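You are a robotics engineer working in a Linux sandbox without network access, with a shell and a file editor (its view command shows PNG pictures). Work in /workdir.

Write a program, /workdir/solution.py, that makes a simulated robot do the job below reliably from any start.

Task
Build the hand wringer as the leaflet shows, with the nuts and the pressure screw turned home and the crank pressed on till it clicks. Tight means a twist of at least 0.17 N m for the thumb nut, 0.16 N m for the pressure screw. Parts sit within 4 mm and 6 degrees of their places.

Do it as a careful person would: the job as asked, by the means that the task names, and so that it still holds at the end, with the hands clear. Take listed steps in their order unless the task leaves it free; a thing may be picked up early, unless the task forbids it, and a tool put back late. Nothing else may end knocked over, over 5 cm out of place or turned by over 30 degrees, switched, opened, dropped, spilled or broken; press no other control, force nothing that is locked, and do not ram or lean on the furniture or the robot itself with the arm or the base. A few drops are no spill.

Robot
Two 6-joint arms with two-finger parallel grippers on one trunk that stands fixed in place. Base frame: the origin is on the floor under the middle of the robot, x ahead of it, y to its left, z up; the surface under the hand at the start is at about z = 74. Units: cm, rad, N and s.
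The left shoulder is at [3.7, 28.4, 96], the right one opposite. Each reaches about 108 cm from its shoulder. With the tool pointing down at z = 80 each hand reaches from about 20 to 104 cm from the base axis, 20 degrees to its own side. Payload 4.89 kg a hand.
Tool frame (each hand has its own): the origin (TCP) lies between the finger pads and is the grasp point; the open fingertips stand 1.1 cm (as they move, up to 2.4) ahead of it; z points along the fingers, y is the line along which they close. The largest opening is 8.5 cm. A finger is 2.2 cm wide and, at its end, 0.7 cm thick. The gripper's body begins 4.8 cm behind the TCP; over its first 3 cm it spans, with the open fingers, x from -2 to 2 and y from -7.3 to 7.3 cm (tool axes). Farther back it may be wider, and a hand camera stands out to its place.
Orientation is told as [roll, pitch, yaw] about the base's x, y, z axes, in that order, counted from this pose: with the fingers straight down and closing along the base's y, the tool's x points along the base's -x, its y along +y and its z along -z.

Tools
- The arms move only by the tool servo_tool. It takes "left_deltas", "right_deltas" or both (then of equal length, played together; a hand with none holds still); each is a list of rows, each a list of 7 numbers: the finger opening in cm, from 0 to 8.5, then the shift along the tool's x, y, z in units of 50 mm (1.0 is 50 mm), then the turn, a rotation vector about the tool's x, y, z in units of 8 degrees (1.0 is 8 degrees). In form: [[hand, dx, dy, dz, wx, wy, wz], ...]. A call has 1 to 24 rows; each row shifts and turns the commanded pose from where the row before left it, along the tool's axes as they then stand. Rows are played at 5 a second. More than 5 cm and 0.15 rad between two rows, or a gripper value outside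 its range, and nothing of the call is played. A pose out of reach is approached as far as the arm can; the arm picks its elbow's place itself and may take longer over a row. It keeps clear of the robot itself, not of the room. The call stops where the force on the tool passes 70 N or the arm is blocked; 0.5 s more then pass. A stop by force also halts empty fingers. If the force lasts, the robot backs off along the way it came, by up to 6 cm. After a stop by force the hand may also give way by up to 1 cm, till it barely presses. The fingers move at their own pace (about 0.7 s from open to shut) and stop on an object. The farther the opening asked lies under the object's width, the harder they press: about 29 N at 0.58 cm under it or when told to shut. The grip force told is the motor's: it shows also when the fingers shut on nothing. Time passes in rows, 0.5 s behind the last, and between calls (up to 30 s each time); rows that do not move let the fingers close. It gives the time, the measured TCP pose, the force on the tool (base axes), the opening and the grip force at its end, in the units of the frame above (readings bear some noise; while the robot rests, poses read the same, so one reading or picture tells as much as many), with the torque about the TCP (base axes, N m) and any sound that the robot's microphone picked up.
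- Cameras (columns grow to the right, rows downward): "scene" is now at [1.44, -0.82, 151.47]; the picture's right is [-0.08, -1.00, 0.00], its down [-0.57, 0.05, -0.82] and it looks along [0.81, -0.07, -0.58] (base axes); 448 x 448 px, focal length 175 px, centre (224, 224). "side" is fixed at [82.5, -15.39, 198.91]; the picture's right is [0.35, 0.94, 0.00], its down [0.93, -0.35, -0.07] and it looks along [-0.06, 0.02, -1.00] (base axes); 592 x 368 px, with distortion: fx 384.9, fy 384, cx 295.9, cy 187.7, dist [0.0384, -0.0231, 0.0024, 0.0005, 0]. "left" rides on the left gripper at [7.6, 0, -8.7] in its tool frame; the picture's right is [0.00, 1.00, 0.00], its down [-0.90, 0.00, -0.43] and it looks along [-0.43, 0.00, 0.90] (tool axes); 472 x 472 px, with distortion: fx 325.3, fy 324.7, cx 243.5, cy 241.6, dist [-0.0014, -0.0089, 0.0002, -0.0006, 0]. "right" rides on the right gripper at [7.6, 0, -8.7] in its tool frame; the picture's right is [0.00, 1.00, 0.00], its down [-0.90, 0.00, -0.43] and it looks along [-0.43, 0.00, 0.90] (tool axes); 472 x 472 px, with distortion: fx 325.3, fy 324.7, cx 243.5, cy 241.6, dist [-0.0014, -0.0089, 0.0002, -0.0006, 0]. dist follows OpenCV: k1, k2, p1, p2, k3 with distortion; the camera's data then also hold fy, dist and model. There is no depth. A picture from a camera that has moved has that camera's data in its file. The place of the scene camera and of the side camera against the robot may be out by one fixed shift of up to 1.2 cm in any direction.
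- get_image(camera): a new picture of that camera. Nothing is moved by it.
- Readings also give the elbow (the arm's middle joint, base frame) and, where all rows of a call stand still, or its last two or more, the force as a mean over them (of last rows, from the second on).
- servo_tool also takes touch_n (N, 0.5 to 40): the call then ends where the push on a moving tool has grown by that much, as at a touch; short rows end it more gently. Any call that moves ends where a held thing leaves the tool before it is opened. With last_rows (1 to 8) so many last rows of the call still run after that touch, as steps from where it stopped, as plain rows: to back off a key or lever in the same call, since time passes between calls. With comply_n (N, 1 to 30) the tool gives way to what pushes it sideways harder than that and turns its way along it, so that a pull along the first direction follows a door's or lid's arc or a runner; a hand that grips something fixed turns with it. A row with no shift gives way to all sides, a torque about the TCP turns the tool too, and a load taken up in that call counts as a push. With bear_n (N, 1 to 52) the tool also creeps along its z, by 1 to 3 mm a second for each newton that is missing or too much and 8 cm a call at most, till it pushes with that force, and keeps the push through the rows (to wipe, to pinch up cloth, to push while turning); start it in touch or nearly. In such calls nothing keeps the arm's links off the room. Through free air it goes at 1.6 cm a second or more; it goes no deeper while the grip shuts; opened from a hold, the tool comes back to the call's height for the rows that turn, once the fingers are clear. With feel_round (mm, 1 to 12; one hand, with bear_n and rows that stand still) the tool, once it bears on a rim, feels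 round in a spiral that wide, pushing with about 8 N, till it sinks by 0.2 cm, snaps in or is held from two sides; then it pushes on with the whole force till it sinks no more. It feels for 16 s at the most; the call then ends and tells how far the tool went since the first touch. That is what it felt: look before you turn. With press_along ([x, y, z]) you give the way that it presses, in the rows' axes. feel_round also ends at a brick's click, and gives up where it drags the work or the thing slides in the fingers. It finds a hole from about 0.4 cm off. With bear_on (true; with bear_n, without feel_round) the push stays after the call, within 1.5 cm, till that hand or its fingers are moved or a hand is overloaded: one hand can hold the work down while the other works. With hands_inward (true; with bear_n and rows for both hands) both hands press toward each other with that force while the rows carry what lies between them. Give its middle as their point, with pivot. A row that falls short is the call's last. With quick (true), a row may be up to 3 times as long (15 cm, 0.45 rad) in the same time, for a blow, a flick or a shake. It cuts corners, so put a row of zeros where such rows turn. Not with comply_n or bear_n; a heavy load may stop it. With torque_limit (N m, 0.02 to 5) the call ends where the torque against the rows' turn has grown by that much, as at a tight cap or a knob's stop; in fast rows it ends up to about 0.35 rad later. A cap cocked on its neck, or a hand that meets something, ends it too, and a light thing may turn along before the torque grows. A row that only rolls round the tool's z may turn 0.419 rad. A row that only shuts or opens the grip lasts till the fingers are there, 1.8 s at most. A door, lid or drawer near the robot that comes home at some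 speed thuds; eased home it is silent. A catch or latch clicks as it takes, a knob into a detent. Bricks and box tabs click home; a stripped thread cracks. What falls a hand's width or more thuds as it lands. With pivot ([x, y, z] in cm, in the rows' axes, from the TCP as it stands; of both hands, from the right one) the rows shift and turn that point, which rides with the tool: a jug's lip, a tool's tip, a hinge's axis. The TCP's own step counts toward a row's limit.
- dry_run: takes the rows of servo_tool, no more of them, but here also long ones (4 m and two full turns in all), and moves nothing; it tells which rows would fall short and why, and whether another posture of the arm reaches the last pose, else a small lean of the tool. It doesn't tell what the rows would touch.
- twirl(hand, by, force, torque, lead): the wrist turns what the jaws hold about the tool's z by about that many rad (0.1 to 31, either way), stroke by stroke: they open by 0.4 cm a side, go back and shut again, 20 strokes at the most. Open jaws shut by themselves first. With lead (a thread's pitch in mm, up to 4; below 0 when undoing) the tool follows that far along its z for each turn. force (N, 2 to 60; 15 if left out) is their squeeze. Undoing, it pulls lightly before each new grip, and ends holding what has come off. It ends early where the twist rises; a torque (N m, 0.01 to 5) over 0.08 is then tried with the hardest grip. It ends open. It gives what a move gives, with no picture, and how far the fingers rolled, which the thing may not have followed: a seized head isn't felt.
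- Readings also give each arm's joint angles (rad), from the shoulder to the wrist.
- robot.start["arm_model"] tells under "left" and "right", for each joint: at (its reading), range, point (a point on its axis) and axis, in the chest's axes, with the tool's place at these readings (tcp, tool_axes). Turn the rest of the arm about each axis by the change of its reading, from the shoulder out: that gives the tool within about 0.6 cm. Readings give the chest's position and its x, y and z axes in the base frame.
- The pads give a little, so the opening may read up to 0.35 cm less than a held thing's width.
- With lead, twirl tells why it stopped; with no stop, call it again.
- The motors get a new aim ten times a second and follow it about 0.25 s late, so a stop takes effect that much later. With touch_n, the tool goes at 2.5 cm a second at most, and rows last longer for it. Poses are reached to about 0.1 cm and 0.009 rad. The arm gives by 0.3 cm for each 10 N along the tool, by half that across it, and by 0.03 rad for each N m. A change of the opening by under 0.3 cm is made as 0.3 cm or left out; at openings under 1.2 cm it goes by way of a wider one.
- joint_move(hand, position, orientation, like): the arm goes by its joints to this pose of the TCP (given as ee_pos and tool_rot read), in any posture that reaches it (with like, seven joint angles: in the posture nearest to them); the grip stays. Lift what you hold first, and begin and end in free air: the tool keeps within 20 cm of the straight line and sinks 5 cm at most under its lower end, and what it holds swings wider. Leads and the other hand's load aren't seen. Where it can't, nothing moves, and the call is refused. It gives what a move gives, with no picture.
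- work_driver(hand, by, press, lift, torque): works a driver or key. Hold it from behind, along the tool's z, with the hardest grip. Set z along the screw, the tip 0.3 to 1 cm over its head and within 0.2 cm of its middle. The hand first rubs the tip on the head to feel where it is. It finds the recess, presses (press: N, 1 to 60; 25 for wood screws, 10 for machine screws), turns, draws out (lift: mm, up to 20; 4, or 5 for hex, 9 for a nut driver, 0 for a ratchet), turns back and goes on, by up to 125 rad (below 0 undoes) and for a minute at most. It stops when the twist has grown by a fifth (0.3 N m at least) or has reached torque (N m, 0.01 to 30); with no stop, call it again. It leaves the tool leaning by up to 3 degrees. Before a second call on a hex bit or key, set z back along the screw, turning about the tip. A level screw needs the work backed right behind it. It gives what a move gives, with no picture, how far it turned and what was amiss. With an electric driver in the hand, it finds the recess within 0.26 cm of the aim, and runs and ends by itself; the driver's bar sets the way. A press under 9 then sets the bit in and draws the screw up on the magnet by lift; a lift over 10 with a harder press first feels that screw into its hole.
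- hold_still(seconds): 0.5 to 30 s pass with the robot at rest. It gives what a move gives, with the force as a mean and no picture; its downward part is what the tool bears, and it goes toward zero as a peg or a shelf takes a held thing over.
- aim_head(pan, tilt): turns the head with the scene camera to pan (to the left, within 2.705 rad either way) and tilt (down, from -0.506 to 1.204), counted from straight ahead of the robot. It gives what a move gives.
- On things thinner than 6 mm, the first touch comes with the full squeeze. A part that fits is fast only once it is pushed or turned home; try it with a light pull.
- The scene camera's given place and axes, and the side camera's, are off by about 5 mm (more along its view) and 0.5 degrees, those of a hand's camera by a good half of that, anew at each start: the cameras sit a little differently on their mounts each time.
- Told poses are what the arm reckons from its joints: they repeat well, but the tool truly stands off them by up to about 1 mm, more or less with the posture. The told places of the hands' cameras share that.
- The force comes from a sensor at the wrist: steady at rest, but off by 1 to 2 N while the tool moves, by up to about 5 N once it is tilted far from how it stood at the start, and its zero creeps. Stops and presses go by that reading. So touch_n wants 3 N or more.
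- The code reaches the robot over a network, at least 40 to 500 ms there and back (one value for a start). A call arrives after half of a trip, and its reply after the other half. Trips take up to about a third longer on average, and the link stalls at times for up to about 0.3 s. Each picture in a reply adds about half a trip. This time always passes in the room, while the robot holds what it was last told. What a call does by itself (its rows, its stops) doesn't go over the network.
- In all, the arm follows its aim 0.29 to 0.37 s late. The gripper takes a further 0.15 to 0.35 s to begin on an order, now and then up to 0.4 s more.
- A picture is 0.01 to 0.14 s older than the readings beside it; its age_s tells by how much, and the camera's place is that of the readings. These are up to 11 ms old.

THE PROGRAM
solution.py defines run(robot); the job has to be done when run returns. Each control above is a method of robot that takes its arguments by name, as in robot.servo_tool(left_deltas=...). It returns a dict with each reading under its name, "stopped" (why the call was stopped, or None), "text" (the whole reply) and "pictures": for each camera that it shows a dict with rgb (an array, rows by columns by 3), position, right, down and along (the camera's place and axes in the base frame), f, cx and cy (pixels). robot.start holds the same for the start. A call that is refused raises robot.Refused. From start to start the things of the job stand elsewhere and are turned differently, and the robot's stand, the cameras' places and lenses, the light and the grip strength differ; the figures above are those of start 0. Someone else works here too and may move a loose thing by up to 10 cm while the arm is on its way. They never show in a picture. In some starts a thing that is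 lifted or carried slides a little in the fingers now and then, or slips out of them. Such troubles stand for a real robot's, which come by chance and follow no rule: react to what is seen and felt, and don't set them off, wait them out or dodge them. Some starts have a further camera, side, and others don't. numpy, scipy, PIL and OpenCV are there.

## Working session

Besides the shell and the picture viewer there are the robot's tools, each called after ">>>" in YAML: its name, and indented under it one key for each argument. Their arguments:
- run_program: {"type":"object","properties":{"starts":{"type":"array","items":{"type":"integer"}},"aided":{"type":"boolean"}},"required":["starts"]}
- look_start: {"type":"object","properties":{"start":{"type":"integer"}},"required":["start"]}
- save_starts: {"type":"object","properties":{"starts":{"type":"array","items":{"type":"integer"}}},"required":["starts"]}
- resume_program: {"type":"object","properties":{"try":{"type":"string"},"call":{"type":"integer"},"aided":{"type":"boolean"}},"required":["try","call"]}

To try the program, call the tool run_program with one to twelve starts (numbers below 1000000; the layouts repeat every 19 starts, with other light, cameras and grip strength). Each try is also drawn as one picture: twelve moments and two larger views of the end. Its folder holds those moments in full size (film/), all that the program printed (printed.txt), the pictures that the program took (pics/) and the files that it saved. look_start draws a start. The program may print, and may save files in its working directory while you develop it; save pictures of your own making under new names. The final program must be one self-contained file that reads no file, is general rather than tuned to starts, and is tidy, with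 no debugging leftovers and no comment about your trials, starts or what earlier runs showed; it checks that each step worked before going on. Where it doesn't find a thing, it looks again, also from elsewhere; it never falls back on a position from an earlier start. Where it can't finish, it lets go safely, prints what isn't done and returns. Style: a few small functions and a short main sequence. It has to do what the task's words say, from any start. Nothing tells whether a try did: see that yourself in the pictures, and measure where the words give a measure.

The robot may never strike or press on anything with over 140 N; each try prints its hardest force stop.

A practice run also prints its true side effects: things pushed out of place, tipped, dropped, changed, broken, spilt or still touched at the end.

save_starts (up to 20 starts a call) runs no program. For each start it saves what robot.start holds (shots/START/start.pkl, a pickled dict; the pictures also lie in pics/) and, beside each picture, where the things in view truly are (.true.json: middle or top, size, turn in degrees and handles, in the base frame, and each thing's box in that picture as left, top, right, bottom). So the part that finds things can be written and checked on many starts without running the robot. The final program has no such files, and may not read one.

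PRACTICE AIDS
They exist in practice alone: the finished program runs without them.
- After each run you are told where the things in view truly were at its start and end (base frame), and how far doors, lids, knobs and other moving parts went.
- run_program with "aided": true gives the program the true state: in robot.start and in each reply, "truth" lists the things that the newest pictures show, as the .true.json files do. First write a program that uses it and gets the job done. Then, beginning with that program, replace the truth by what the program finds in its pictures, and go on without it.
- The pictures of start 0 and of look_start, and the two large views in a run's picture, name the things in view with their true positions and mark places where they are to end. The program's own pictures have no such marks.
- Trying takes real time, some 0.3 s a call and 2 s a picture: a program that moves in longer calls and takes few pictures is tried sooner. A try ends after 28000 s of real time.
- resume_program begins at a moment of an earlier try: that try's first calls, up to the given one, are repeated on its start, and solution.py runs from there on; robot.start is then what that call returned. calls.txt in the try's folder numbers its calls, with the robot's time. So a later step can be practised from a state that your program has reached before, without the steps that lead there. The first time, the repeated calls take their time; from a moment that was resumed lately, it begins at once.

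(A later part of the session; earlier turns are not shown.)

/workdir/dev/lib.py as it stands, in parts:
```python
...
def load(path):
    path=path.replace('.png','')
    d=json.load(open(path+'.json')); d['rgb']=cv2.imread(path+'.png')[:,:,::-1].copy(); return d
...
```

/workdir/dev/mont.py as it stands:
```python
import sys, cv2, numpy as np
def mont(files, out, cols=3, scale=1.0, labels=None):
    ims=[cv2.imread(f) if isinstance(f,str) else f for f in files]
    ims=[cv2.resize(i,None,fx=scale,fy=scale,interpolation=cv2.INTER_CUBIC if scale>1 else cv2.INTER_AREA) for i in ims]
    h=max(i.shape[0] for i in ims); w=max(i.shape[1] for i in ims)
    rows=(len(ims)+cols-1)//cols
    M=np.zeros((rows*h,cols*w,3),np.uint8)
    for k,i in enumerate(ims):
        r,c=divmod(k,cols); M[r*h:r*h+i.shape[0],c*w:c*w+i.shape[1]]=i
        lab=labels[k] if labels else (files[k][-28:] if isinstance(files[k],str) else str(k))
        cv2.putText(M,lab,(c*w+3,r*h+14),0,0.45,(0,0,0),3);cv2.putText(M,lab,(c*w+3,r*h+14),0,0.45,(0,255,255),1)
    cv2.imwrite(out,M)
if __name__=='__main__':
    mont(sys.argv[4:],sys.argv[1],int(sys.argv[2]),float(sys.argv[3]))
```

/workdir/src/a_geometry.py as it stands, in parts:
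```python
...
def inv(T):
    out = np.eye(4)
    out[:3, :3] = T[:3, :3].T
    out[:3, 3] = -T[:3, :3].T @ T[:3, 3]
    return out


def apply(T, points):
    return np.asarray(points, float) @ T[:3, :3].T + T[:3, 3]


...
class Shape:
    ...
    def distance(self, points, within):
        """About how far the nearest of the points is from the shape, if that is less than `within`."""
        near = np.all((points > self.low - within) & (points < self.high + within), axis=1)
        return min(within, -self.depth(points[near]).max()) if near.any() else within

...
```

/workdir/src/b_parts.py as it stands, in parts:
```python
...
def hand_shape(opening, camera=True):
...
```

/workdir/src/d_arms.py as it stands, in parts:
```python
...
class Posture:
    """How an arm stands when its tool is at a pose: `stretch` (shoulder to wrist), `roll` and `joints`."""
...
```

```bash
cd /workdir && cat dev/exp/dry.py; cat dev/build.py; cat dev/lib.py; cat dev/tmp/ff.py; cat dev/mock.py; ls dev dev/tmp dev/exp
```

```text
def probe(bench):
    rng=np.random.default_rng(int(bench.hands[1].pose[0,3]*1000))
    for hand in bench.hands:
        hand.move(hand.within_reach(raised(hand.aim, max(0, bench.table + 38 - hand.aim[2, 3]))));hand.park()
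    hand=bench.hands[1];out=[]
    while len(out)<350:
        T=pose((rng.uniform(33,62),rng.uniform(-55,25),rng.uniform(76,108)),rng.uniform(-PI,PI)*Z)@spin(Y,rng.uniform(0,1.6))@spin(Z,rng.choice([0,PI,PI/2,-PI/2]))@DOWN
        P=Posture(hand.side,T)
        if not P.sound or min(P.joints[:,0].min()+0*1,99)>40: continue
        way=hand.sweep(hand.aim,T,3.5);way=way[::-1][::int(np.ceil(len(way)/20))][::-1]
        if not all(Posture(hand.side,W).sound for W in way): continue
        aim=hand.aim;rows=hand.rows(way);hand.aim=aim
        try: r=bench.robot.dry_run(right_deltas=rows)
        except bench.robot.Refused as e: note('refused',e);continue
        out.append((way,r['text']))
    pickle.dump(out,open('dry.pk','wb'))
STEPS=[('probe',probe)]
"build.py final | dev [first last [state]]"
import sys,glob,re
if sys.argv[1]=='final':
    text=''.join(open(f).read() for f in sorted(glob.glob('/workdir/src/*.py')))
    text=''.join(l for l in text.splitlines(True) if not l.rstrip().endswith('# dev'))
    open('/workdir/solution.py','w').write(text);compile(text,'solution.py','exec');print(len(text.splitlines()),'lines')
else:
    # self-contained snapshot, so that src may be edited while it runs
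    text=''.join(open(f).read() for f in sorted(glob.glob('/workdir/src/*.py')))
    lib=open('/workdir/dev/lib.py').read()
    lib=''.join(l for l in lib.splitlines(True) if not l.startswith('for _f in'))
    extra=open(sys.argv.pop(2)).read() if sys.argv[1]=='exp' else ''
    first,last=(int(a) for a in (sys.argv[2:4] or (0,99)))
    state=sys.argv[4] if len(sys.argv)>4 else None
    text+='\n'+lib+f'''
def run(robot):
    import traceback
    bench={'restore(robot,%r)'%state if state else 'Bench(robot)'}
    done={first}
    try:
        for _,step,*arguments in STEPS[{first}:{last}]:
            note('=====',done,_,'cpu',round(time.process_time()))
            insist(bench,step,*arguments);done+=1;save(bench,done)
        if {last}>50: insist(bench,clear_hands)
    except Trouble: print('NOT DONE',STEPS[done][0])
    except Exception: traceback.print_exc(file=sys.stdout);note(traceback.format_exc())
    print('steps',done,'time',bench.reply['time_s'],'cpu',round(time.process_time()))
'''
    text+=extra
    open('/workdir/solution.py','w').write(text);compile(text,'solution.py','exec')
"loads src/*.py into this namespace + dev helpers"
import glob,json,sys,pickle,time,os
sys.path.insert(0,'/workdir/dev')
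for _f in sorted(glob.glob('/workdir/src/*.py')): exec(compile(open(_f).read(),_f,'exec'))
from mont import mont
def load(path):
    path=path.replace('.png','')
    d=json.load(open(path+'.json')); d['rgb']=cv2.imread(path+'.png')[:,:,::-1].copy(); return d
def told(p):
    T=shift(*p['position']);T[:3,:3]=Rotation.from_matrix(np.array([p[k] for k in ('right','down','along')]).T).as_matrix();return T
def draw(view,items,s=4,pad=14,others=(),size=600,crop=True):
    "items: [(shape,T)]"
    uvs=[view.project(apply(T,sh.points[[k for k in view.edges(sh,T,others) if sh.length[k]>0]])).reshape(-1,2) for sh,T in items]
    uv=np.vstack(uvs) if uvs else np.zeros((0,2))
    H,W=view.rgb.shape[:2]
    lo,hi=(np.maximum(uv.min(0)-pad,0).astype(int),np.minimum(uv.max(0)+pad,(W-1,H-1)).astype(int)) if crop and len(uv) else (np.zeros(2,int),np.array((W,H)))
    s=min(s,size/max(hi-lo))
    im=cv2.resize(view.rgb[lo[1]:hi[1],lo[0]:hi[0],::-1].astype(np.uint8),None,fx=s,fy=s,interpolation=cv2.INTER_CUBIC)
    for uv,c in zip(uvs,[(255,0,255),(255,255,0),(0,0,255),(0,255,0),(255,0,0)]*9):
        for p in (uv-lo+.5)*s-.5: cv2.circle(im,tuple(np.round(p*8).astype(int)),5,c,-1,cv2.LINE_AA,3)
    return cv2.rotate(im,cv2.ROTATE_180)
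def at(x,y,z,deg): return pose((x,y,z),(0,0,np.radians(deg)))
def fmt(T): return '%s %s'%(T[:3,3].round(2),np.degrees(Rotation.from_matrix(T[:3,:3]).as_euler('xyz')).round(1))
LOG=None
def note(*a):
    global LOG
    if LOG is None: LOG=open('log.txt' if 'runs' in os.getcwd() else os.devnull,'a')
    print(*a,file=LOG,flush=True)
def log(hand,n,options):
    r=hand.bench.reply;e=hand.pose[:3,3]-hand.aim[:3,3]
    note('  %6.1f %s %d rows %s at %s err %s F %s T %s open %.2f/%.2f grip %.0f %s %s'%(r['time_s'],hand.name[0],n,options or '',hand.pose[:3,3].round(2),e.round(2),hand.reading('wrist_force'),hand.reading('torque'),hand.reading('opening'),hand.opening,hand.reading('grasp_force'),(r['stopped'] or '')[:75],
       {k:v for k,v in r.items() if k not in ('text','pictures','truth','stopped','time_s','arm_model') and not k.startswith(('left_','right_','chest','head','left j','right j'))} or ''))
VIEWS=[0]
def log_view(hand,view):
    VIEWS[0]+=1;view.number=VIEWS[0]
    os.makedirs('views',exist_ok=True)
    pickle.dump(dict(rgb=view.rgb.astype(np.uint8),f=view.focal[0],fy=view.focal[1],cx=view.middle[0],cy=view.middle[1],dist=view.dist,pose=view.pose,tool=view.tool,opening=view.opening,hand=hand.name,mount=hand.mount),open('views/%03d.pk'%view.number,'wb'))
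    note('  view',view.number,hand.name,'tool-vs-reading',(inv(hand.pose)@view.tool)[:3,3].round(3),turn_of(inv(hand.pose)@view.tool).round(4))
def load_view(path,bench=None):
    d=pickle.load(open(path,'rb'));v=View(d,d['pose'],[(hand_shape(round(d['opening'],1),False),d['tool'])]);v.tool,v.opening,v.hand,v.number=d['tool'],d['opening'],d['hand'],int(path[-6:-3])
    if bench: v.hand=bench.hands[d['hand']=='right']
    return v
def show(name,view,items,**kw):
    os.makedirs('over',exist_ok=True);cv2.imwrite('over/%03d_%s.jpg'%(view.number,name),draw(view,items,**kw))
def ortho(view,T,xs,ys,ppc=60,grid=True):
    "rectify plane z=0 of T; grid every cm"
    x=np.arange(xs[0],xs[1],1/ppc);y=np.arange(ys[1],ys[0],-1/ppc)
    P=np.stack([*np.meshgrid(x,y),np.zeros((len(y),len(x)))],-1)
    im=cv2.remap(view.rgb,view.project(apply(T,P)).astype(np.float32),None,cv2.INTER_CUBIC).clip(0,255).astype(np.uint8)[:,:,::-1].copy()
    if grid:
        for a in np.arange(np.ceil(xs[0]*2)/2,xs[1],.5):
            for b in np.arange(np.ceil(ys[0]*2)/2,ys[1],.5):
                cv2.circle(im,(int(round((a-xs[0])*ppc)),int(round((ys[1]-b)*ppc))),2 if a%1==0 and b%1==0 else 1,(0,0,255) if a==0 or b==0 else (255,255,0),-1)
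    return im

def truth(bench,thing=None):
    "dev: true place of a seated thing in the true frame's axes"
    if 'truth' not in bench.robot.start: return
    seen=bench.reply.get('truth') or []
    note('TRUTH',[(o['name'],o['centre'],o['yaw'],o['tilt']) for o in seen if thing is None or o['name'] in (thing.kind.name,'wringer frame')])
def save(bench,tag):
    d=dict(things=[(t.kind.name,t.pose,t.seat) for t in bench.things],mounts=[h.mount for h in bench.hands],told=[h.told_mount for h in bench.hands],gains=[h.gain for h in bench.hands],rim=bench.rim,
           hands=[(h.aim,h.opening) for h in bench.hands],time=bench.reply['time_s'],views=VIEWS[0])
    if 'runs' in os.getcwd(): pickle.dump(d,open('state_%s.pk'%tag,'wb'))
    note('=== saved',tag,'time',bench.reply['time_s'])
def restore(robot,path):
    d=pickle.load(open(path,'rb'));K={k.name:k for k in globals().values() if isinstance(k,Kind)}
    robot.start.setdefault('pictures',{})
    for h in ('left','right'):
        if h not in robot.start['pictures']: robot.start['pictures'][h]=robot.get_image(camera=h)['pictures'][h]
    b=Bench(robot)
    for n,T,s in d['things']:
        b.things.append(Thing(K[n],T));b.things[-1].seat=s
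    b.frame=b.loose(FRAME)[0];b.rim=d['rim']
    for h,g in zip(b.hands,d.get('gains',(1,1))): h.gain=g
    for h,m,t,(aim,o) in zip(b.hands,d['mounts'],d['told'],d['hands']):
        h.mount,h.told_mount,h.opening=m,t,o
    return b
exec(open('/workdir/dev/lib.py').read())
import types
def offline(run,state):
    R=types.SimpleNamespace(start=pickle.load(open('/workdir/shots/0/start.pkl','rb')))
    return restore(R,'/workdir/runs/%s/state_%d.pk'%(run,state))
if __name__=='__main__':
  b=offline('029_start10',12)
  for ns in (187,188),(189,190):
    views=[load_view('/workdir/runs/029_start10/views/%03d.pk'%n,b) for n in ns]
    T=b.frame.pose
    for sp in [0.6, 0.6, 0.03, 0.001, 0.001, 0.03],STEADY:
        for vs in views,views[:1],views[1:]:
            f=Fit([(v,FRAME.shape) for v in vs],T,T,sp,b.obstacles(b.frame),5);print(round(f.score,2),round(f.evidence),f.step.round(3))
"kinematic mock: plans the whole job on a surveyed layout"
exec(open('/workdir/dev/lib.py').read())
import copy,types,traceback
V='-v' in sys.argv
class Mock:
    class Refused(Exception): pass
    def __init__(s):
        s.start=pickle.load(open('/workdir/shots/0/start.pkl','rb'));s.T={n:pose((42,58*k,110),.3*k*Z)@DOWN for n,k in (('left',1),('right',-1))};s.open={'left':8.5,'right':8.5};s.block={'left':0,'right':0};s.t=0;s.calls=0;s.pics=0
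        s.start.update(s.reply())
    def reply(s,**kw):
        r=dict(stopped=None,time_s=round(s.t,1));s.calls+=1
        for n,T in s.T.items():
            r[n+'_ee_pos']=T[:3,3];r[n+'_tool_rot']=Rotation.from_matrix((T@inv(DOWN))[:3,:3]).as_euler('xyz');r[n+'_opening']=max(s.open[n],s.block[n])
            r[n+'_wrist_force']=r[n+'_torque']=np.zeros(3);r[n+'_grasp_force']=0
        return {**r,**kw}
    def servo_tool(s,left_deltas=None,right_deltas=None,**o):
        for n,rows in (('left',left_deltas),('right',right_deltas)):
            for r in rows or ():
                d,w=np.array(r[1:4])*5,np.radians(np.array(r[4:])*8)
                roll=np.abs(d).max()<1e-6 and np.abs(w[:2]).max()<1e-6
                assert 0<=r[0]<=8.5 and np.linalg.norm(d)<=5 and np.linalg.norm(w)<=(.419 if roll else .15),r
                s.T[n]=s.T[n]@pose(d,w);s.open[n]=r[0];check(n)
        assert 1<=len(left_deltas or right_deltas)<=24
        s.t+=.2*len(left_deltas or right_deltas)+.9;return s.reply()
    def twirl(s,hand,**k): s.t+=160;s.open[hand]=3.2;return s.reply(**{'stopped':'twist','fingers rolled':37})
def check(n):
    h=B.hands[n=='right'];T=R.T[n];P=Posture(h.side,T)
    if not P.sound: WORST.append((-9,STEP,n,'unsound',round(P.stretch,1),round(P.roll,2)))
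    if not FAST and 'within' not in STEP:
        for t in B.things:
            if t is not h.held:
                c=clearance([(hand_shape(round(max(R.open[n],R.block[n]),1)),T)],[(t.shape,B.place_of(t))],.1)
                if c<-.25 and t is not BUSY[0]: WORST.append((round(c,2),STEP,n,t.kind.name))
def note(*a):
    if V and a[0] in ('carry','poke','crank released at','stopover','frame plan'): print('  ',*a)
    elif a[0]=='stopover': print('   stop',a[1],a[3],end=';')
    elif a[0]=='frame plan' and a[1]!=a[3]: print('   frame',a[1].split(']')[0],a[3].split(']')[0],a[4])
    elif a[0]=='crank released at': print('   crank',a[1].split('[')[2].split()[0])
log=show=truth=save=lambda *a,**k:None
def look(self):
    R.t+=1.5;R.pics+=1;return types.SimpleNamespace(tool=self.pose,opening=self.width)
Hand.look=look
def sight(bench,thing,views,spread): return types.SimpleNamespace(pose=bench.place_of(thing),score=.6,end_score=.6,evidence=99,step=np.zeros(6))
def sight_held(hand,view): hand.held.pose=hand.pose@hand.hold;return True
Fit=lambda *a,**k:types.SimpleNamespace(step=np.zeros(6),score=1)
def find_frame(bench): pass
def look_again(bench,t): pass
_close=close_on
def close_on(hand,take,grip,thing):
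    BUSY[0]=thing;R.block[hand.name]=span(grip.width,grip.skew)-.15;_close(hand,take,grip,thing)
_lg=let_go
def let_go(hand,*a,**k):
    _lg(hand,*a,**k);R.block[hand.name]=0
def press(hand,goal,way,limit,done):
    hand.move(goal,1);B.reply['heard']='snap';return 0
_pb=push_bearing
def push_bearing(b,t,s): BUSY[0]=t;_pb(b,t,s)
_wind=wind;_ss=screw_stroke
def screw_stroke(b,h,sc,slow):
    R.block[h.name]=5.2;_ss(b,h,sc,slow);R.block[h.name]=0;return sc.seat[2,3]<18.5
_bring=bring
def bring(*a,**k):
    h,s=_bring(*a,**k);B.reply['stopped']='touch';return h,s
def plot(B,title):
    im=np.full((330,560,3),255,np.uint8);px=lambda p:np.int32(np.c_[(60-p[:,1])*3.8,(120-p[:,0])*3.8])
    cv2.polylines(im,[px(B.rim)],True,(150,150,150))
    for t in B.things:
        if t.seat is None:
            c=px(apply(t.pose,t.shape.corners));cv2.polylines(im,[cv2.convexHull(c)],True,(0,0,0) if t.kind not in (NUT,SCREW,CRANK) else (0,0,255));cv2.putText(im,t.kind.name.split()[-1][:3],tuple(c.mean(0).astype(int)),0,.35,(200,0,0))
    cv2.putText(im,title,(5,15),0,.5,(0,0,0));return im
K={k.name:k for k in globals().values() if isinstance(k,Kind)}
FAST='-f' in sys.argv
for s in [int(a) for a in sys.argv[1:] if a[0]!='-']:
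    R=Mock();B=Bench(R);th,B.rim=pickle.load(open('/workdir/dev/tmp/lay_%d.pk'%s,'rb'))[:2]
    B.things=[Thing(K[n],T) for n,T in th];B.frame=B.loose(FRAME)[0];WORST=[];BUSY=[None]
    yaw=np.radians([o['yaw'] for o in json.load(open(glob.glob('/workdir/shots/%d/pics/*scene.true.json'%s)[0]))['things'] if 'frame' in o['name']][0])
    if abs(wrap(yaw_of(B.frame.pose)-yaw))>1: B.frame.pose=B.frame.pose@spin(Z,PI)
    print('layout',s);t0=time.time()
    for STEP,step,*args in STEPS[3:]+[('end',clear_hands)]:
        t1=time.time();R.block={'left':0,'right':0}
        try: globals()[step.__name__](B,*args)
        except Trouble as e:
            print('   FAIL',STEP,e);cv2.imwrite('/workdir/dev/tmp/fail_%d.png'%s,plot(B,'%d %s'%(s,STEP)))
            pickle.dump(([(t.kind.name,t.pose,t.seat) for t in B.things],B.rim),open('/workdir/dev/tmp/fail_%d.pk'%s,'wb'));break
        except Exception: traceback.print_exc(file=sys.stdout);break
        if time.time()-t1>15: print('   slow',STEP,round(time.time()-t1))
    seen=set()
    for w in sorted(WORST):
        if w[1:4] not in seen: seen.add(w[1:4]);print('   hit',w)
    print('   sim',round(R.t),'calls',R.calls,'pics',R.pics,'cpu',round(time.time()-t0))
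dev:
__pycache__
bot.py
build.py
cam.py
chk.py
exp
geom_models.py
geomfit.py
lg.sh
lib.py
mock.py
mont.py
par.sh
rect.py
sub.py
t1.py
t2.py
t3.py
t4.py
t5.py
t6.py
t7.py
t8.py
tmp

dev/exp:
common.py
dry.py
probe_hand.py
wheel.py

dev/tmp:
a.jpg
a.png
b.png
c.png
c1.py
c10.py
c2.py
c3.py
c4.py
c5.py
c6.py
c7.py
c8.py
c9.py
d1.py
d2.py
d3.py
d4.py
ends.py
fail_5.pk
fail_5.png
ff.py
frame.pk
lay_0.pk
lay_1.pk
lay_10.pk
lay_11.pk
lay_12.pk
lay_13.pk
lay_14.pk
lay_15.pk
lay_16.pk
lay_17.pk
lay_18.pk
lay_2.pk
lay_3.pk
lay_4.pk
lay_5.pk
lay_6.pk
lay_7.pk
lay_8.pk
lay_9.pk
layout_023_start0.pk
layout_023_start16.pk
layout_023_start18.pk
layout_023_start2.pk
layout_023_start6.pk
layout_023_start8.pk
left.pk
m.png
o.png
o1
o2
r5.py
right.pk
selfhit.py
sv.py
```

```bash
cd /workdir && cat > dev/tmp/dry.py <<'E'
exec(open('/workdir/dev/lib.py').read())
import re,collections
C=collections.Counter()
data=[]
for s in 0,1,2:
    for way,text in pickle.load(open('/workdir/runs/030_start%d/dry.pk'%s,'rb')):
        C[re.sub(r'[-\d.]+','#',text)[:400]]+=1
        data.append((way,text))
for k,v in C.most_common(14): print(v,k,'\n')
print([t for w,t in data if 'body' in t][:2])
E
python3 dev/tmp/dry.py
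```

```text
1039 every row is in reach 

3 right hand would fall short: row #, # (row #: the arm would meet the robot's body; short by # cm and # rad; no clear posture reaches the last pose from here; it does with the tool turned by [#, #, #] rad about the base axes) 

2 right hand would fall short: row # (row #: the arm would meet the robot's body; short by # cm and # rad; no clear posture reaches the last pose from here; it does with the tool turned by [#, #, #] rad about the base axes) 

2 right hand would fall short: row # (row #: the arm would meet the other arm; short by # cm and # rad; no clear posture reaches the last pose from here; it does with the tool turned by [#, #, #] rad about the base axes) 

2 right hand would fall short: row # (row #: joint # at its end (# is at the shoulder); short by # cm and # rad; another posture of the arm reaches the last pose) 

1 right hand would fall short: row #, # (row #: the arm would meet the robot's body; short by # cm and # rad; another posture of the arm reaches the last pose) 

1 right hand would fall short: row #, #, # (row #: the arm would meet the other arm; short by # cm and # rad; no clear posture reaches the last pose from here) 

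["right hand would fall short: row 14, 15 (row 14: the arm would meet the robot's body; short by 2.5 cm and 0.244 rad; no clear posture reaches the last pose from here; it does with the tool turned by [0.262, 0.0, 0.0] rad about the base axes)", "right hand would fall short: row 13 (row 13: the arm would meet the robot's body; short by 5.3 cm and 0.209 rad; no clear posture reaches the last pose from here; it does with the tool turned by [0.105, -0.052, 0.227] rad about the base axes)"]
```

```bash
cd /workdir && cat >> dev/tmp/dry.py <<'E'
np.set_printoptions(suppress=True,linewidth=200)
def desc(T):
    P=Posture(-1,T);return 'tcp %s z %s wrist %s inner %s outer %s rad %.1f'%(T[:3,3].round(0),T[:3,2].round(2),P.joints[0].round(0),P.joints[2].round(0),P.joints[4].round(0),P.radius)
ok=[]
for way,text in data:
    m=re.search(r'\(row (\d+): ([^;]*)',text)
    if m:
        k=int(m[1])-1;print(m[2]);print('   ',desc(way[k]));ok+=way[:k]
    else: ok+=way
J=np.array([Posture(-1,T).joints[:5] for T in ok])
# closest to the trunk axis
d=np.hypot(J[:,:,0],J[:,:,1]).min(1)
for k in np.argsort(d)[:25]: print(round(d[k],1),desc(ok[k]))
E
python3 dev/tmp/dry.py | tail -52
```

```text
1 right hand would fall short: row #, # (row #: the arm would meet the robot's body; short by # cm and # rad; another posture of the arm reaches the last pose) 

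1 right hand would fall short: row #, #, # (row #: the arm would meet the other arm; short by # cm and # rad; no clear posture reaches the last pose from here) 

["right hand would fall short: row 14, 15 (row 14: the arm would meet the robot's body; short by 2.5 cm and 0.244 rad; no clear posture reaches the last pose from here; it does with the tool turned by [0.262, 0.0, 0.0] rad about the base axes)", "right hand would fall short: row 13 (row 13: the arm would meet the robot's body; short by 5.3 cm and 0.209 rad; no clear posture reaches the last pose from here; it does with the tool turned by [0.105, -0.052, 0.227] rad about the base axes)"]
the arm would meet the robot's body
    tcp [ 36. -45.  80.] z [-0.07 -0.88 -0.47] wrist [ 38. -24.  92.] inner [ 28. -25.  96.] outer [ 30. -38.  96.] rad 36.3
the arm would meet the robot's body
    tcp [55. 10. 79.] z [ 0.82 -0.35 -0.45] wrist [36. 18. 90.] inner [30. 11. 86.] outer [41.  3. 86.] rad 67.1
the arm would meet the other arm
    tcp [44. 25. 77.] z [ 0.71 -0.14 -0.69] wrist [27. 28. 94.] inner [23. 19. 91.] outer [35. 13. 91.] rad 73.1
the arm would meet the other arm
    tcp [ 42.  22. 101.] z [ 0.9  -0.13 -0.42] wrist [ 20.  25. 111.] inner [ 16.  17. 107.] outer [ 29.  12. 107.] rad 68.5
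the arm would meet the robot's body
    tcp [ 44.  15. 105.] z [ 0.69 -0.57 -0.45] wrist [ 27.  28. 115.] inner [ 23.  20. 119.] outer [ 35.  14. 119.] rad 73.4
the arm would meet the robot's body
    tcp [60. -4. 89.] z [ 0.37 -0.8  -0.47] wrist [ 51.  15. 100.] inner [ 44.   9. 105.] outer [ 53.  -1. 105.] rad 72.4
the arm would meet the robot's body
    tcp [53.  7. 92.] z [ 0.55 -0.71 -0.44] wrist [ 40.  24. 103.] inner [ 34.  17. 107.] outer [ 45.   9. 107.] rad 73.9
the arm would meet the robot's body
    tcp [ 41. -14.  88.] z [ 0.39 -0.86 -0.33] wrist [31.  7. 96.] inner [ 27.   2. 104.] outer [ 37.  -7. 104.] rad 55.2
joint 4 at its end (1 is at the shoulder)
    tcp [ 54. -35.  78.] z [ 0.89 -0.41 -0.21] wrist [ 32. -25.  83.] inner [ 30. -25.  73.] outer [ 31. -39.  73.] rad 31.1
joint 4 at its end (1 is at the shoulder)
    tcp [ 58. -39.  85.] z [ 0.93 -0.36 -0.11] wrist [ 35. -30.  88.] inner [ 34. -30.  78.] outer [ 34. -43.  78.] rad 31.8
the arm would meet the other arm
    tcp [38.  7. 84.] z [ 0.57 -0.61 -0.55] wrist [24. 22. 98.] inner [ 20.  14. 102.] outer [ 32.   8. 102.] rad 66.7
13.6 tcp [35. 14. 81.] z [ 0.78  0.12 -0.61] wrist [17. 11. 96.] inner [13.  4. 90.] outer [25. -2. 90.] rad 53.9
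13.9 tcp [36.  8. 84.] z [ 0.74  0.06 -0.66] wrist [ 18.   6. 100.] inner [14. -1. 94.] outer [25. -8. 94.] rad 49.6
14.9 tcp [38. -2. 87.] z [ 0.75 -0.44 -0.49] wrist [20.  9. 98.] inner [15.  0. 98.] outer [26. -7. 98.] rad 52.7
15.2 tcp [35. 20. 79.] z [ 0.8   0.19 -0.57] wrist [15. 16. 92.] inner [13.  9. 86.] outer [25.  3. 86.] rad 58.3
15.9 tcp [37.  1. 86.] z [ 0.7   0.01 -0.71] wrist [ 20.   1. 104.] inner [15. -6. 99.] outer [ 26. -14.  99.] rad 45.3
16.0 tcp [35.  3. 84.] z [ 0.68 -0.49 -0.55] wrist [19. 15. 97.] inner [ 15.   7. 100.] outer [ 27.   1. 100.] rad 58.6
16.2 tcp [38.  1. 79.] z [ 0.72 -0.44 -0.53] wrist [21. 11. 92.] inner [16.  3. 93.] outer [28. -4. 93.] rad 55.5
16.6 tcp [38. -7. 89.] z [ 0.68 -0.49 -0.54] wrist [ 22.   5. 102.] inner [ 16.  -3. 102.] outer [ 27. -11. 102.] rad 49.8
16.7 tcp [36. -2. 86.] z [ 0.6  -0.53 -0.6 ] wrist [ 21.  11. 101.] inner [ 17.   2. 103.] outer [ 28.  -4. 103.] rad 54.9
16.7 tcp [ 39.   9. 102.] z [ 0.74  0.09 -0.67] wrist [ 21.   7. 119.] inner [ 17.  -0. 113.] outer [ 28.  -7. 113.] rad 51.0
16.7 tcp [ 39.  14. 102.] z [ 0.76  0.13 -0.63] wrist [ 20.  11. 117.] inner [ 16.   4. 111.] outer [ 28.  -3. 111.] rad 54.4
17.3 tcp [ 40.  13. 101.] z [ 0.79  0.2  -0.58] wrist [ 21.   9. 115.] inner [ 17.   3. 108.] outer [ 29.  -4. 108.] rad 52.8
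17.5 tcp [39. -4. 82.] z [ 0.65 -0.49 -0.58] wrist [23.  7. 96.] inner [17. -1. 97.] outer [29. -8. 97.] rad 52.3
17.5 tcp [ 40.   7. 102.] z [ 0.76  0.13 -0.64] wrist [ 22.   4. 117.] inner [ 17.  -3. 111.] outer [ 28. -10. 111.] rad 48.2
17.6 tcp [ 39.   4. 103.] z [ 0.7   0.05 -0.71] wrist [ 22.   3. 120.] inner [ 17.  -4. 115.] outer [ 28. -12. 115.] rad 47.6
17.7 tcp [ 38.  19. 101.] z [ 0.78  0.18 -0.59] wrist [ 19.  14. 116.] inner [ 16.   8. 109.] outer [ 28.   1. 109.] rad 57.9
18.5 tcp [33.  1. 91.] z [ 0.39 -0.37 -0.85] wrist [ 24.  10. 111.] inner [ 18.   2. 112.] outer [ 30.  -5. 112.] rad 55.2
18.5 tcp [36. -8. 89.] z [ 0.51 -0.56 -0.65] wrist [ 24.   6. 104.] inner [ 18.  -2. 107.] outer [ 29. -10. 107.] rad 51.1
18.7 tcp [ 42.   5. 103.] z [ 0.75 -0.28 -0.6 ] wrist [ 24.  11. 118.] inner [ 18.   3. 115.] outer [ 30.  -4. 115.] rad 56.1
18.8 tcp [ 40.  20. 100.] z [ 0.81  0.27 -0.52] wrist [ 20.  14. 113.] inner [ 17.   8. 105.] outer [ 29.   2. 105.] rad 57.4
18.9 tcp [ 39. -11.  90.] z [ 0.61 -0.52 -0.6 ] wrist [ 24.   1. 105.] inner [ 18.  -6. 105.] outer [ 28. -15. 105.] rad 46.9
19.0 tcp [ 42.   9. 103.] z [ 0.79 -0.25 -0.55] wrist [ 22.  15. 116.] inner [ 18.   7. 113.] outer [ 29.   0. 113.] rad 59.3
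19.0 tcp [37. -5. 89.] z [ 0.64 -0.04 -0.76] wrist [ 22.  -4. 107.] inner [ 16. -11. 103.] outer [ 26. -19. 103.] rad 41.1
19.1 tcp [ 42.   0. 104.] z [ 0.7  -0.3  -0.64] wrist [ 25.   8. 119.] inner [ 19.  -0. 117.] outer [ 30.  -8. 117.] rad 52.9
19.3 tcp [34. -9. 76.] z [ 0.4  -0.6  -0.69] wrist [25.  6. 93.] inner [19. -2. 96.] outer [ 30. -10.  96.] rad 51.3
```

```bash
cd /workdir && cat > dev/tmp/dry2.py <<'E'
exec(open('/workdir/dev/lib.py').read())
import re
np.set_printoptions(suppress=True,linewidth=200)
ok=[];bad=[]
for s in 0,1,2:
    for way,text in pickle.load(open('/workdir/runs/030_start%d/dry.pk'%s,'rb')):
        m=re.search(r'\(row (\d+): ([^;]*)',text)
        if m:
            k=int(m[1])-1;ok+=way[:k]
            bad.append((way[k],m[2]))
        else: ok+=way
def feat(T):
    P=Posture(-1,T);across=np.array([-np.sin(P.pan),np.cos(P.pan),0])
    a,b=P.joints[4],P.joints[-1];seg=np.array([a+(b-a)*t for t in np.linspace(0,1.5,30)])
    d=hand_shape(8.5).distance(apply(inv(T),seg),30)
    cam=np.linalg.norm(seg-apply(T,(7.6,0,-9.5)),axis=1).min()
    ax=np.linalg.norm(seg[:,None]-apply(T,np.outer(np.linspace(-20,0,11),Z)),axis=2).min()
    return np.array([T[:3,2]@across,P.roll,d,cam,ax])
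for T,w in bad: print(feat(T).round(2),w)
F=np.array([feat(T) for T in ok if T[:3,2]@np.array([-np.sin(Posture(-1,T).pan),np.cos(Posture(-1,T).pan),0])<-0.6])
print(len(F));print(F[np.argsort(F[:,2])[:25]].round(2));print(F[np.argsort(F[:,3])[:15]].round(2))
E
python3 dev/tmp/dry2.py; grep -l "robot's body" runs/*/log.txt; grep -h "robot's body" runs/*/log.txt | cut -c1-330 | head
```

```text
[-0.86 -2.49  5.1  16.52 12.16] the arm would meet the robot's body
[-0.86 -2.09  5.58 14.15 12.07] the arm would meet the robot's body
[-0.69  1.18  6.75 18.9  13.93] the arm would meet the other arm
[-0.88  2.59  6.04 19.71 11.9 ] the arm would meet the other arm
[-0.87 -2.47  4.87 16.32 11.94] the arm would meet the robot's body
[-0.85 -2.38  5.63 15.95 12.3 ] the arm would meet the robot's body
[-0.87 -2.61  4.29 17.03 11.97] the arm would meet the robot's body
[-0.86 -2.    5.47 13.52 12.1 ] the arm would meet the robot's body
[-0.52  0.13  5.03 14.2  10.68] joint 4 at its end (1 is at the shoulder)
[-0.32  1.61  6.43 21.76 12.29] joint 4 at its end (1 is at the shoulder)
[-0.79  0.62  6.17 13.85 12.95] the arm would meet the other arm
588
[[-0.89 -0.18  1.93  5.38 11.76]
 [-0.88 -1.17  1.95  7.06 11.81]
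 [-0.88 -0.34  1.97  5.63 11.89]
 [-0.85 -0.3   2.    6.27 12.21]
 [-0.8  -1.19  2.18  7.69 12.45]
 [-0.83 -0.28  2.21  7.   12.52]
 [-0.85 -0.84  2.31  6.08 12.25]
 [-0.85 -0.22  2.4   6.73 12.21]
 [-0.77 -1.21  2.49  8.19 12.77]
 [-0.84 -0.85  2.51  6.32 12.45]
 [-0.84 -0.1   2.52  6.61 12.37]
 [-0.78 -1.07  2.55  7.78 13.02]
 [-0.85 -0.64  2.61  5.67 12.24]
 [-0.85 -0.6   2.68  5.77 12.31]
 [-0.78 -1.36  2.7   8.39 12.43]
 [-0.75 -1.18  2.71  8.51 13.23]
 [-0.78 -1.03  2.78  7.64 12.96]
 [-0.89 -1.56  2.81  8.28 11.52]
 [-0.8  -0.21  2.84  7.78 12.8 ]
 [-0.84 -0.21  2.85  7.19 12.44]
 [-0.82 -0.53  2.91  6.35 12.63]
 [-0.82 -0.21  2.93  7.62 12.65]
 [-0.83 -0.62  2.93  6.13 12.56]
 [-0.76 -1.06  2.93  8.04 13.15]
 [-0.73 -0.35  3.02  8.69 13.57]]
[[-0.89 -0.18  1.93  5.38 11.76]
 [-0.88 -0.34  1.97  5.63 11.89]
 [-0.85 -0.64  2.61  5.67 12.24]
 [-0.85 -0.6   2.68  5.77 12.31]
 [-0.85 -0.84  2.31  6.08 12.25]
 [-0.83 -0.62  2.93  6.13 12.56]
 [-0.85 -0.3   2.    6.27 12.21]
 [-0.84 -0.85  2.51  6.32 12.45]
 [-0.82 -0.53  2.91  6.35 12.63]
 [-0.84 -0.1   2.52  6.61 12.37]
 [-0.8  -0.6   3.22  6.66 12.87]
 [-0.85 -0.22  2.4   6.73 12.21]
 [-0.79 -0.59  3.25  6.76 12.91]
 [-0.79 -0.71  3.35  6.76 12.96]
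 [-0.88 -1.03  3.1   6.78 11.89]]
runs/029_start5/log.txt
  1703.5 r 5 rows {'touch_n': 5} at [ 39.33 -12.23  78.67] err [-0.01  0.03  0.88] F [-0.1  2.4 -1.2] T [-0.27 -0.09 -0.18] open 1.59/0.48 grip 41  {'right hand out of reach, approached as far as the arm can': "row 4 (row 4: the arm would meet the robot's body; short by 0.4 cm and 0.0 rad)"}
```

```bash
cd /workdir && grep -n -B12 -A8 "robot's body" runs/029_start5/log.txt | cut -c1-260; grep -h "out of reach" runs/0[2-3]*/log.txt | cut -c1-300 | head -20
```

```text
781-  1681.0 r 24 rows  at [ 74.19 -23.57 104.37] err [-0.    0.11 -0.01] F [ 1.   0.7 -0.5] T [-0.08  0.07  0.03] open 1.59/0.48 grip 42  
782-  1686.6 r 24 rows  at [ 48.85 -16.03 104.38] err [-0.04  0.12 -0.  ] F [ 0.4  2.2 -1.7] T [-0.23 -0.1  -0.16] open 1.59/0.48 grip 42  
783-  1691.6 r 21 rows  at [ 45.75 -15.26  80.32] err [ 0.02 -0.05  0.01] F [-0.2  2.5 -1.1] T [-0.24 -0.1  -0.2 ] open 1.59/0.48 grip 41  
784-  view 110 right tool-vs-reading [-0.034 -0.003 -0.047] [0.0007 0.0016 0.0008]
785-held pressure screw ([0.09, -0.02, 0.02, -0.01, 0.0, 0.0], np.float64(0.27)) ([0.38, -0.03, 0.29, -0.0, 0.07, 0.0], np.float64(0.46)) SLID
786-  1694.9 r 5 rows {'touch_n': 5} at [ 45.32 -15.27  77.75] err [-0.02 -0.02 -0.02] F [-0.1  2.3 -1.1] T [-0.26 -0.07 -0.17] open 1.59/0.48 grip 42  
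787-  1697.5 r 9 rows {'touch_n': 4} at [ 45.31 -15.27  77.45] err [-0.03 -0.02  1.48] F [ 0.1  2.1 -1. ] T [-0.24 -0.04 -0.15] open 1.59/0.48 grip 41  
788-  1698.7 r 2 rows  at [ 45.3  -15.27  81.44] err [-0.04 -0.02  1.47] F [-0.5  2.7 -1.8] T [-0.29 -0.2  -0.22] open 1.59/0.48 grip 41  
789-TROUBLE something is in the way of putting the pressure screw down 1698.7
790-  1700.4 r 4 rows  at [ 39.34 -12.26  80.37] err [ 0.   -0.01  0.1 ] F [ 0.2  2.  -1.4] T [-0.22 -0.08 -0.14] open 1.59/0.48 grip 42  
791-  view 111 right tool-vs-reading [-0.038 -0.013 -0.032] [0.0013 0.0032 0.0003]
792-held pressure screw ([-0.01, -0.0, 0.0, -0.0, 0.0, -0.0], np.float64(0.47)) ([-0.03, -0.01, 0.04, -0.0, 0.01, -0.0], np.float64(0.47)) 
793:  1703.5 r 5 rows {'touch_n': 5} at [ 39.33 -12.23  78.67] err [-0.01  0.03  0.88] F [-0.1  2.4 -1.2] T [-0.27 -0.09 -0.18] open 1.59/0.48 grip 41  {'right hand out of reach, approached as far as the arm can': "row 4 (row 4: the arm would meet the robot's 
794-  1706.0 r 9 rows {'touch_n': 4} at [ 39.33 -12.23  78.67] err [-0.01  0.03  2.68] F [-0.1  2.5 -1. ] T [-0.27 -0.06 -0.2 ] open 1.59/0.48 grip 42  
795-  1707.3 r 2 rows  at [ 39.34 -12.25  82.7 ] err [0.   0.01 2.71] F [-0.2  2.6 -1.9] T [-0.27 -0.17 -0.22] open 1.59/0.48 grip 42  
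796-  1708.9 r 4 rows  at [39.34 -3.25 83.02] err [0.   0.01 2.73] F [-0.2  2.1 -1.5] T [-0.22 -0.15 -0.15] open 1.59/0.48 grip 42  
797-  1710.5 r 4 rows  at [40.34  4.74 80.25] err [ 0.   -0.   -0.04] F [-0.1  2.2 -1. ] T [-0.24 -0.06 -0.17] open 1.59/0.48 grip 42  
798-  view 112 right tool-vs-reading [-0.049  0.009 -0.006] [0.0021 0.0018 0.0001]
799-held pressure screw ([-0.0, -0.0, 0.0, -0.0, 0.0, 0.0], np.float64(0.47)) ([-0.02, -0.0, 0.02, -0.0, 0.0, 0.0], np.float64(0.47)) 
800-  1713.7 r 5 rows {'touch_n': 5} at [40.35  4.74 77.8 ] err [0.01 0.   0.  ] F [ 0.   2.4 -0.8] T [-0.25 -0.03 -0.18] open 1.59/0.48 grip 42  
801-  1716.3 r 9 rows {'touch_n': 4} at [40.37  4.77 77.16] err [0.03 0.03 1.16] F [-0.3  2.  -0.8] T [-0.22 -0.06 -0.14] open 1.59/0.48 grip 42  
  1703.5 r 5 rows {'touch_n': 5} at [ 39.33 -12.23  78.67] err [-0.01  0.03  0.88] F [-0.1  2.4 -1.2] T [-0.27 -0.09 -0.18] open 1.59/0.48 grip 41  {'right hand out of reach, approached as far as the arm can': "row 4 (row 4: the arm would meet the robot's body; short by 0.4 cm and 0.0 rad)"}
```

```bash
cd /workdir && cat >> dev/tmp/dry2.py <<'E'
print('----')
for n,z in (110,77.45),(111,78.67),(112,77.16):
    T=pickle.load(open('/workdir/runs/029_start5/views/%03d.pk'%n,'rb'))['tool'];T[2,3]=z
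    P=Posture(-1,T);print(feat(T).round(2),T[:3,3].round(1),T[:3,2].round(2),T[:3,0].round(2));print(P.joints.round(0).tolist(),P.radius)
E
python3 dev/tmp/dry2.py | tail -7; sed -n 801,812p runs/029_start5/log.txt | cut -c1-250; grep -n "1697.5\|1706.0\|1716.3" runs/029_start5/calls.txt | cut -c1-600
```

```text
----
[-0.41 -2.85  7.85 18.6  13.69] [ 45.7 -15.2  77.4] [ 0.84  0.   -0.55] [0.55 0.01 0.84]
[[25.0, -15.0, 91.0], [23.0, -17.0, 87.0], [20.0, -18.0, 83.0], [24.0, -24.0, 83.0], [27.0, -30.0, 83.0], [29.0, -29.0, 90.0], [31.0, -28.0, 98.0], [33.0, -27.0, 106.0]] 32.96059403919067
[-0.52 -2.66  8.24 18.16 13.97] [ 39.3 -12.2  78.7] [ 0.8  0.  -0.6] [ 0.6 -0.   0.8]
[[20.0, -12.0, 93.0], [17.0, -15.0, 90.0], [15.0, -17.0, 86.0], [19.0, -22.0, 86.0], [23.0, -27.0, 86.0], [25.0, -26.0, 94.0], [26.0, -25.0, 102.0], [27.0, -24.0, 110.0]] 32.84490567752313
[-0.66 -2.42  8.02 17.49 14.21] [40.3  4.7 77.2] [ 0.8   0.01 -0.6 ] [0.6  0.01 0.8 ]
[[21.0, 5.0, 92.0], [19.0, 1.0, 89.0], [17.0, -2.0, 86.0], [22.0, -6.0, 86.0], [28.0, -10.0, 86.0], [27.0, -11.0, 94.0], [26.0, -12.0, 101.0], [25.0, -13.0, 109.0]] 48.91114288601706
  1716.3 r 9 rows {'touch_n': 4} at [40.37  4.77 77.16] err [0.03 0.03 1.16] F [-0.3  2.  -0.8] T [-0.22 -0.06 -0.14] open 1.59/0.48 grip 42  
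  1717.5 r 2 rows  at [40.38  4.73 81.12] err [ 0.04 -0.01  1.12] F [-0.2  1.9 -1.6] T [-0.23 -0.15 -0.14] open 1.59/0.48 grip 42  
  1723.2 r 24 rows  at [41.23  0.2  85.44] err [0.1  0.06 1.14] F [ 0.   2.5 -0.9] T [-0.27 -0.06 -0.19] open 1.59/0.48 grip 42  
  1728.9 r 24 rows  at [42.09 -5.11 85.42] err [ 0.06 -0.    1.12] F [ 0.4  1.8 -1.2] T [-0.14 -0.01 -0.1 ] open 1.59/0.48 grip 42  
  1730.9 r 6 rows  at [42.16 -5.29 81.4 ] err [0.09 0.04 1.1 ] F [ 0.2  1.6 -0.3] T [-0.19  0.03 -0.1 ] open 1.59/0.48 grip 42  
  1736.5 r 24 rows  at [ 45.76 -27.2   80.57] err [-0.09  0.01  0.12] F [0.9 0.4 0. ] T [-0.1   0.08  0.02] open 1.59/0.48 grip 42  
  1738.3 r 5 rows  at [ 46.38 -30.86  80.42] err [-0.08 -0.    0.12] F [ 0.7 -0.1  0.2] T [-0.06  0.05 -0.01] open 1.59/0.48 grip 42  
  view 113 right tool-vs-reading [-0.046  0.045 -0.058] [ 0.0005  0.0013 -0.0006]
held pressure screw ([-0.01, 0.01, 0.01, 0.0, 0.0, -0.01], np.float64(0.46)) ([-0.0, 0.01, -0.01, 0.01, 0.0, 0.0], np.float64(0.47)) 
  1741.6 r 5 rows {'touch_n': 5} at [ 46.5  -30.88  77.79] err [ 0.05 -0.02 -0.02] F [ 0.6 -0.2  0.4] T [-0.08  0.04 -0.02] open 1.59/0.48 grip 42  
  1743.9 r 9 rows {'touch_n': 4} at [ 46.52 -30.89  76.58] err [0. 0. 0.] F [0.9 0.  0.3] T [-0.08  0.07  0.02] open 1.59/0.48 grip 42 stopped in row 8 (right hand): the force on the tool changed by as much as  {'stopped in row 8 (right hand)': "the 
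  1745.5 r 3 rows  at [ 46.51 -30.88  76.59] err [-0.01  0.01  0.01] F [0.9 0.1 0.8] T [-0.09  0.07  0.01] open 2.37/2.39 grip 0  
585:585 1697.5 s servo_tool
591:591 1706.0 s servo_tool
598:598 1716.3 s servo_tool
```

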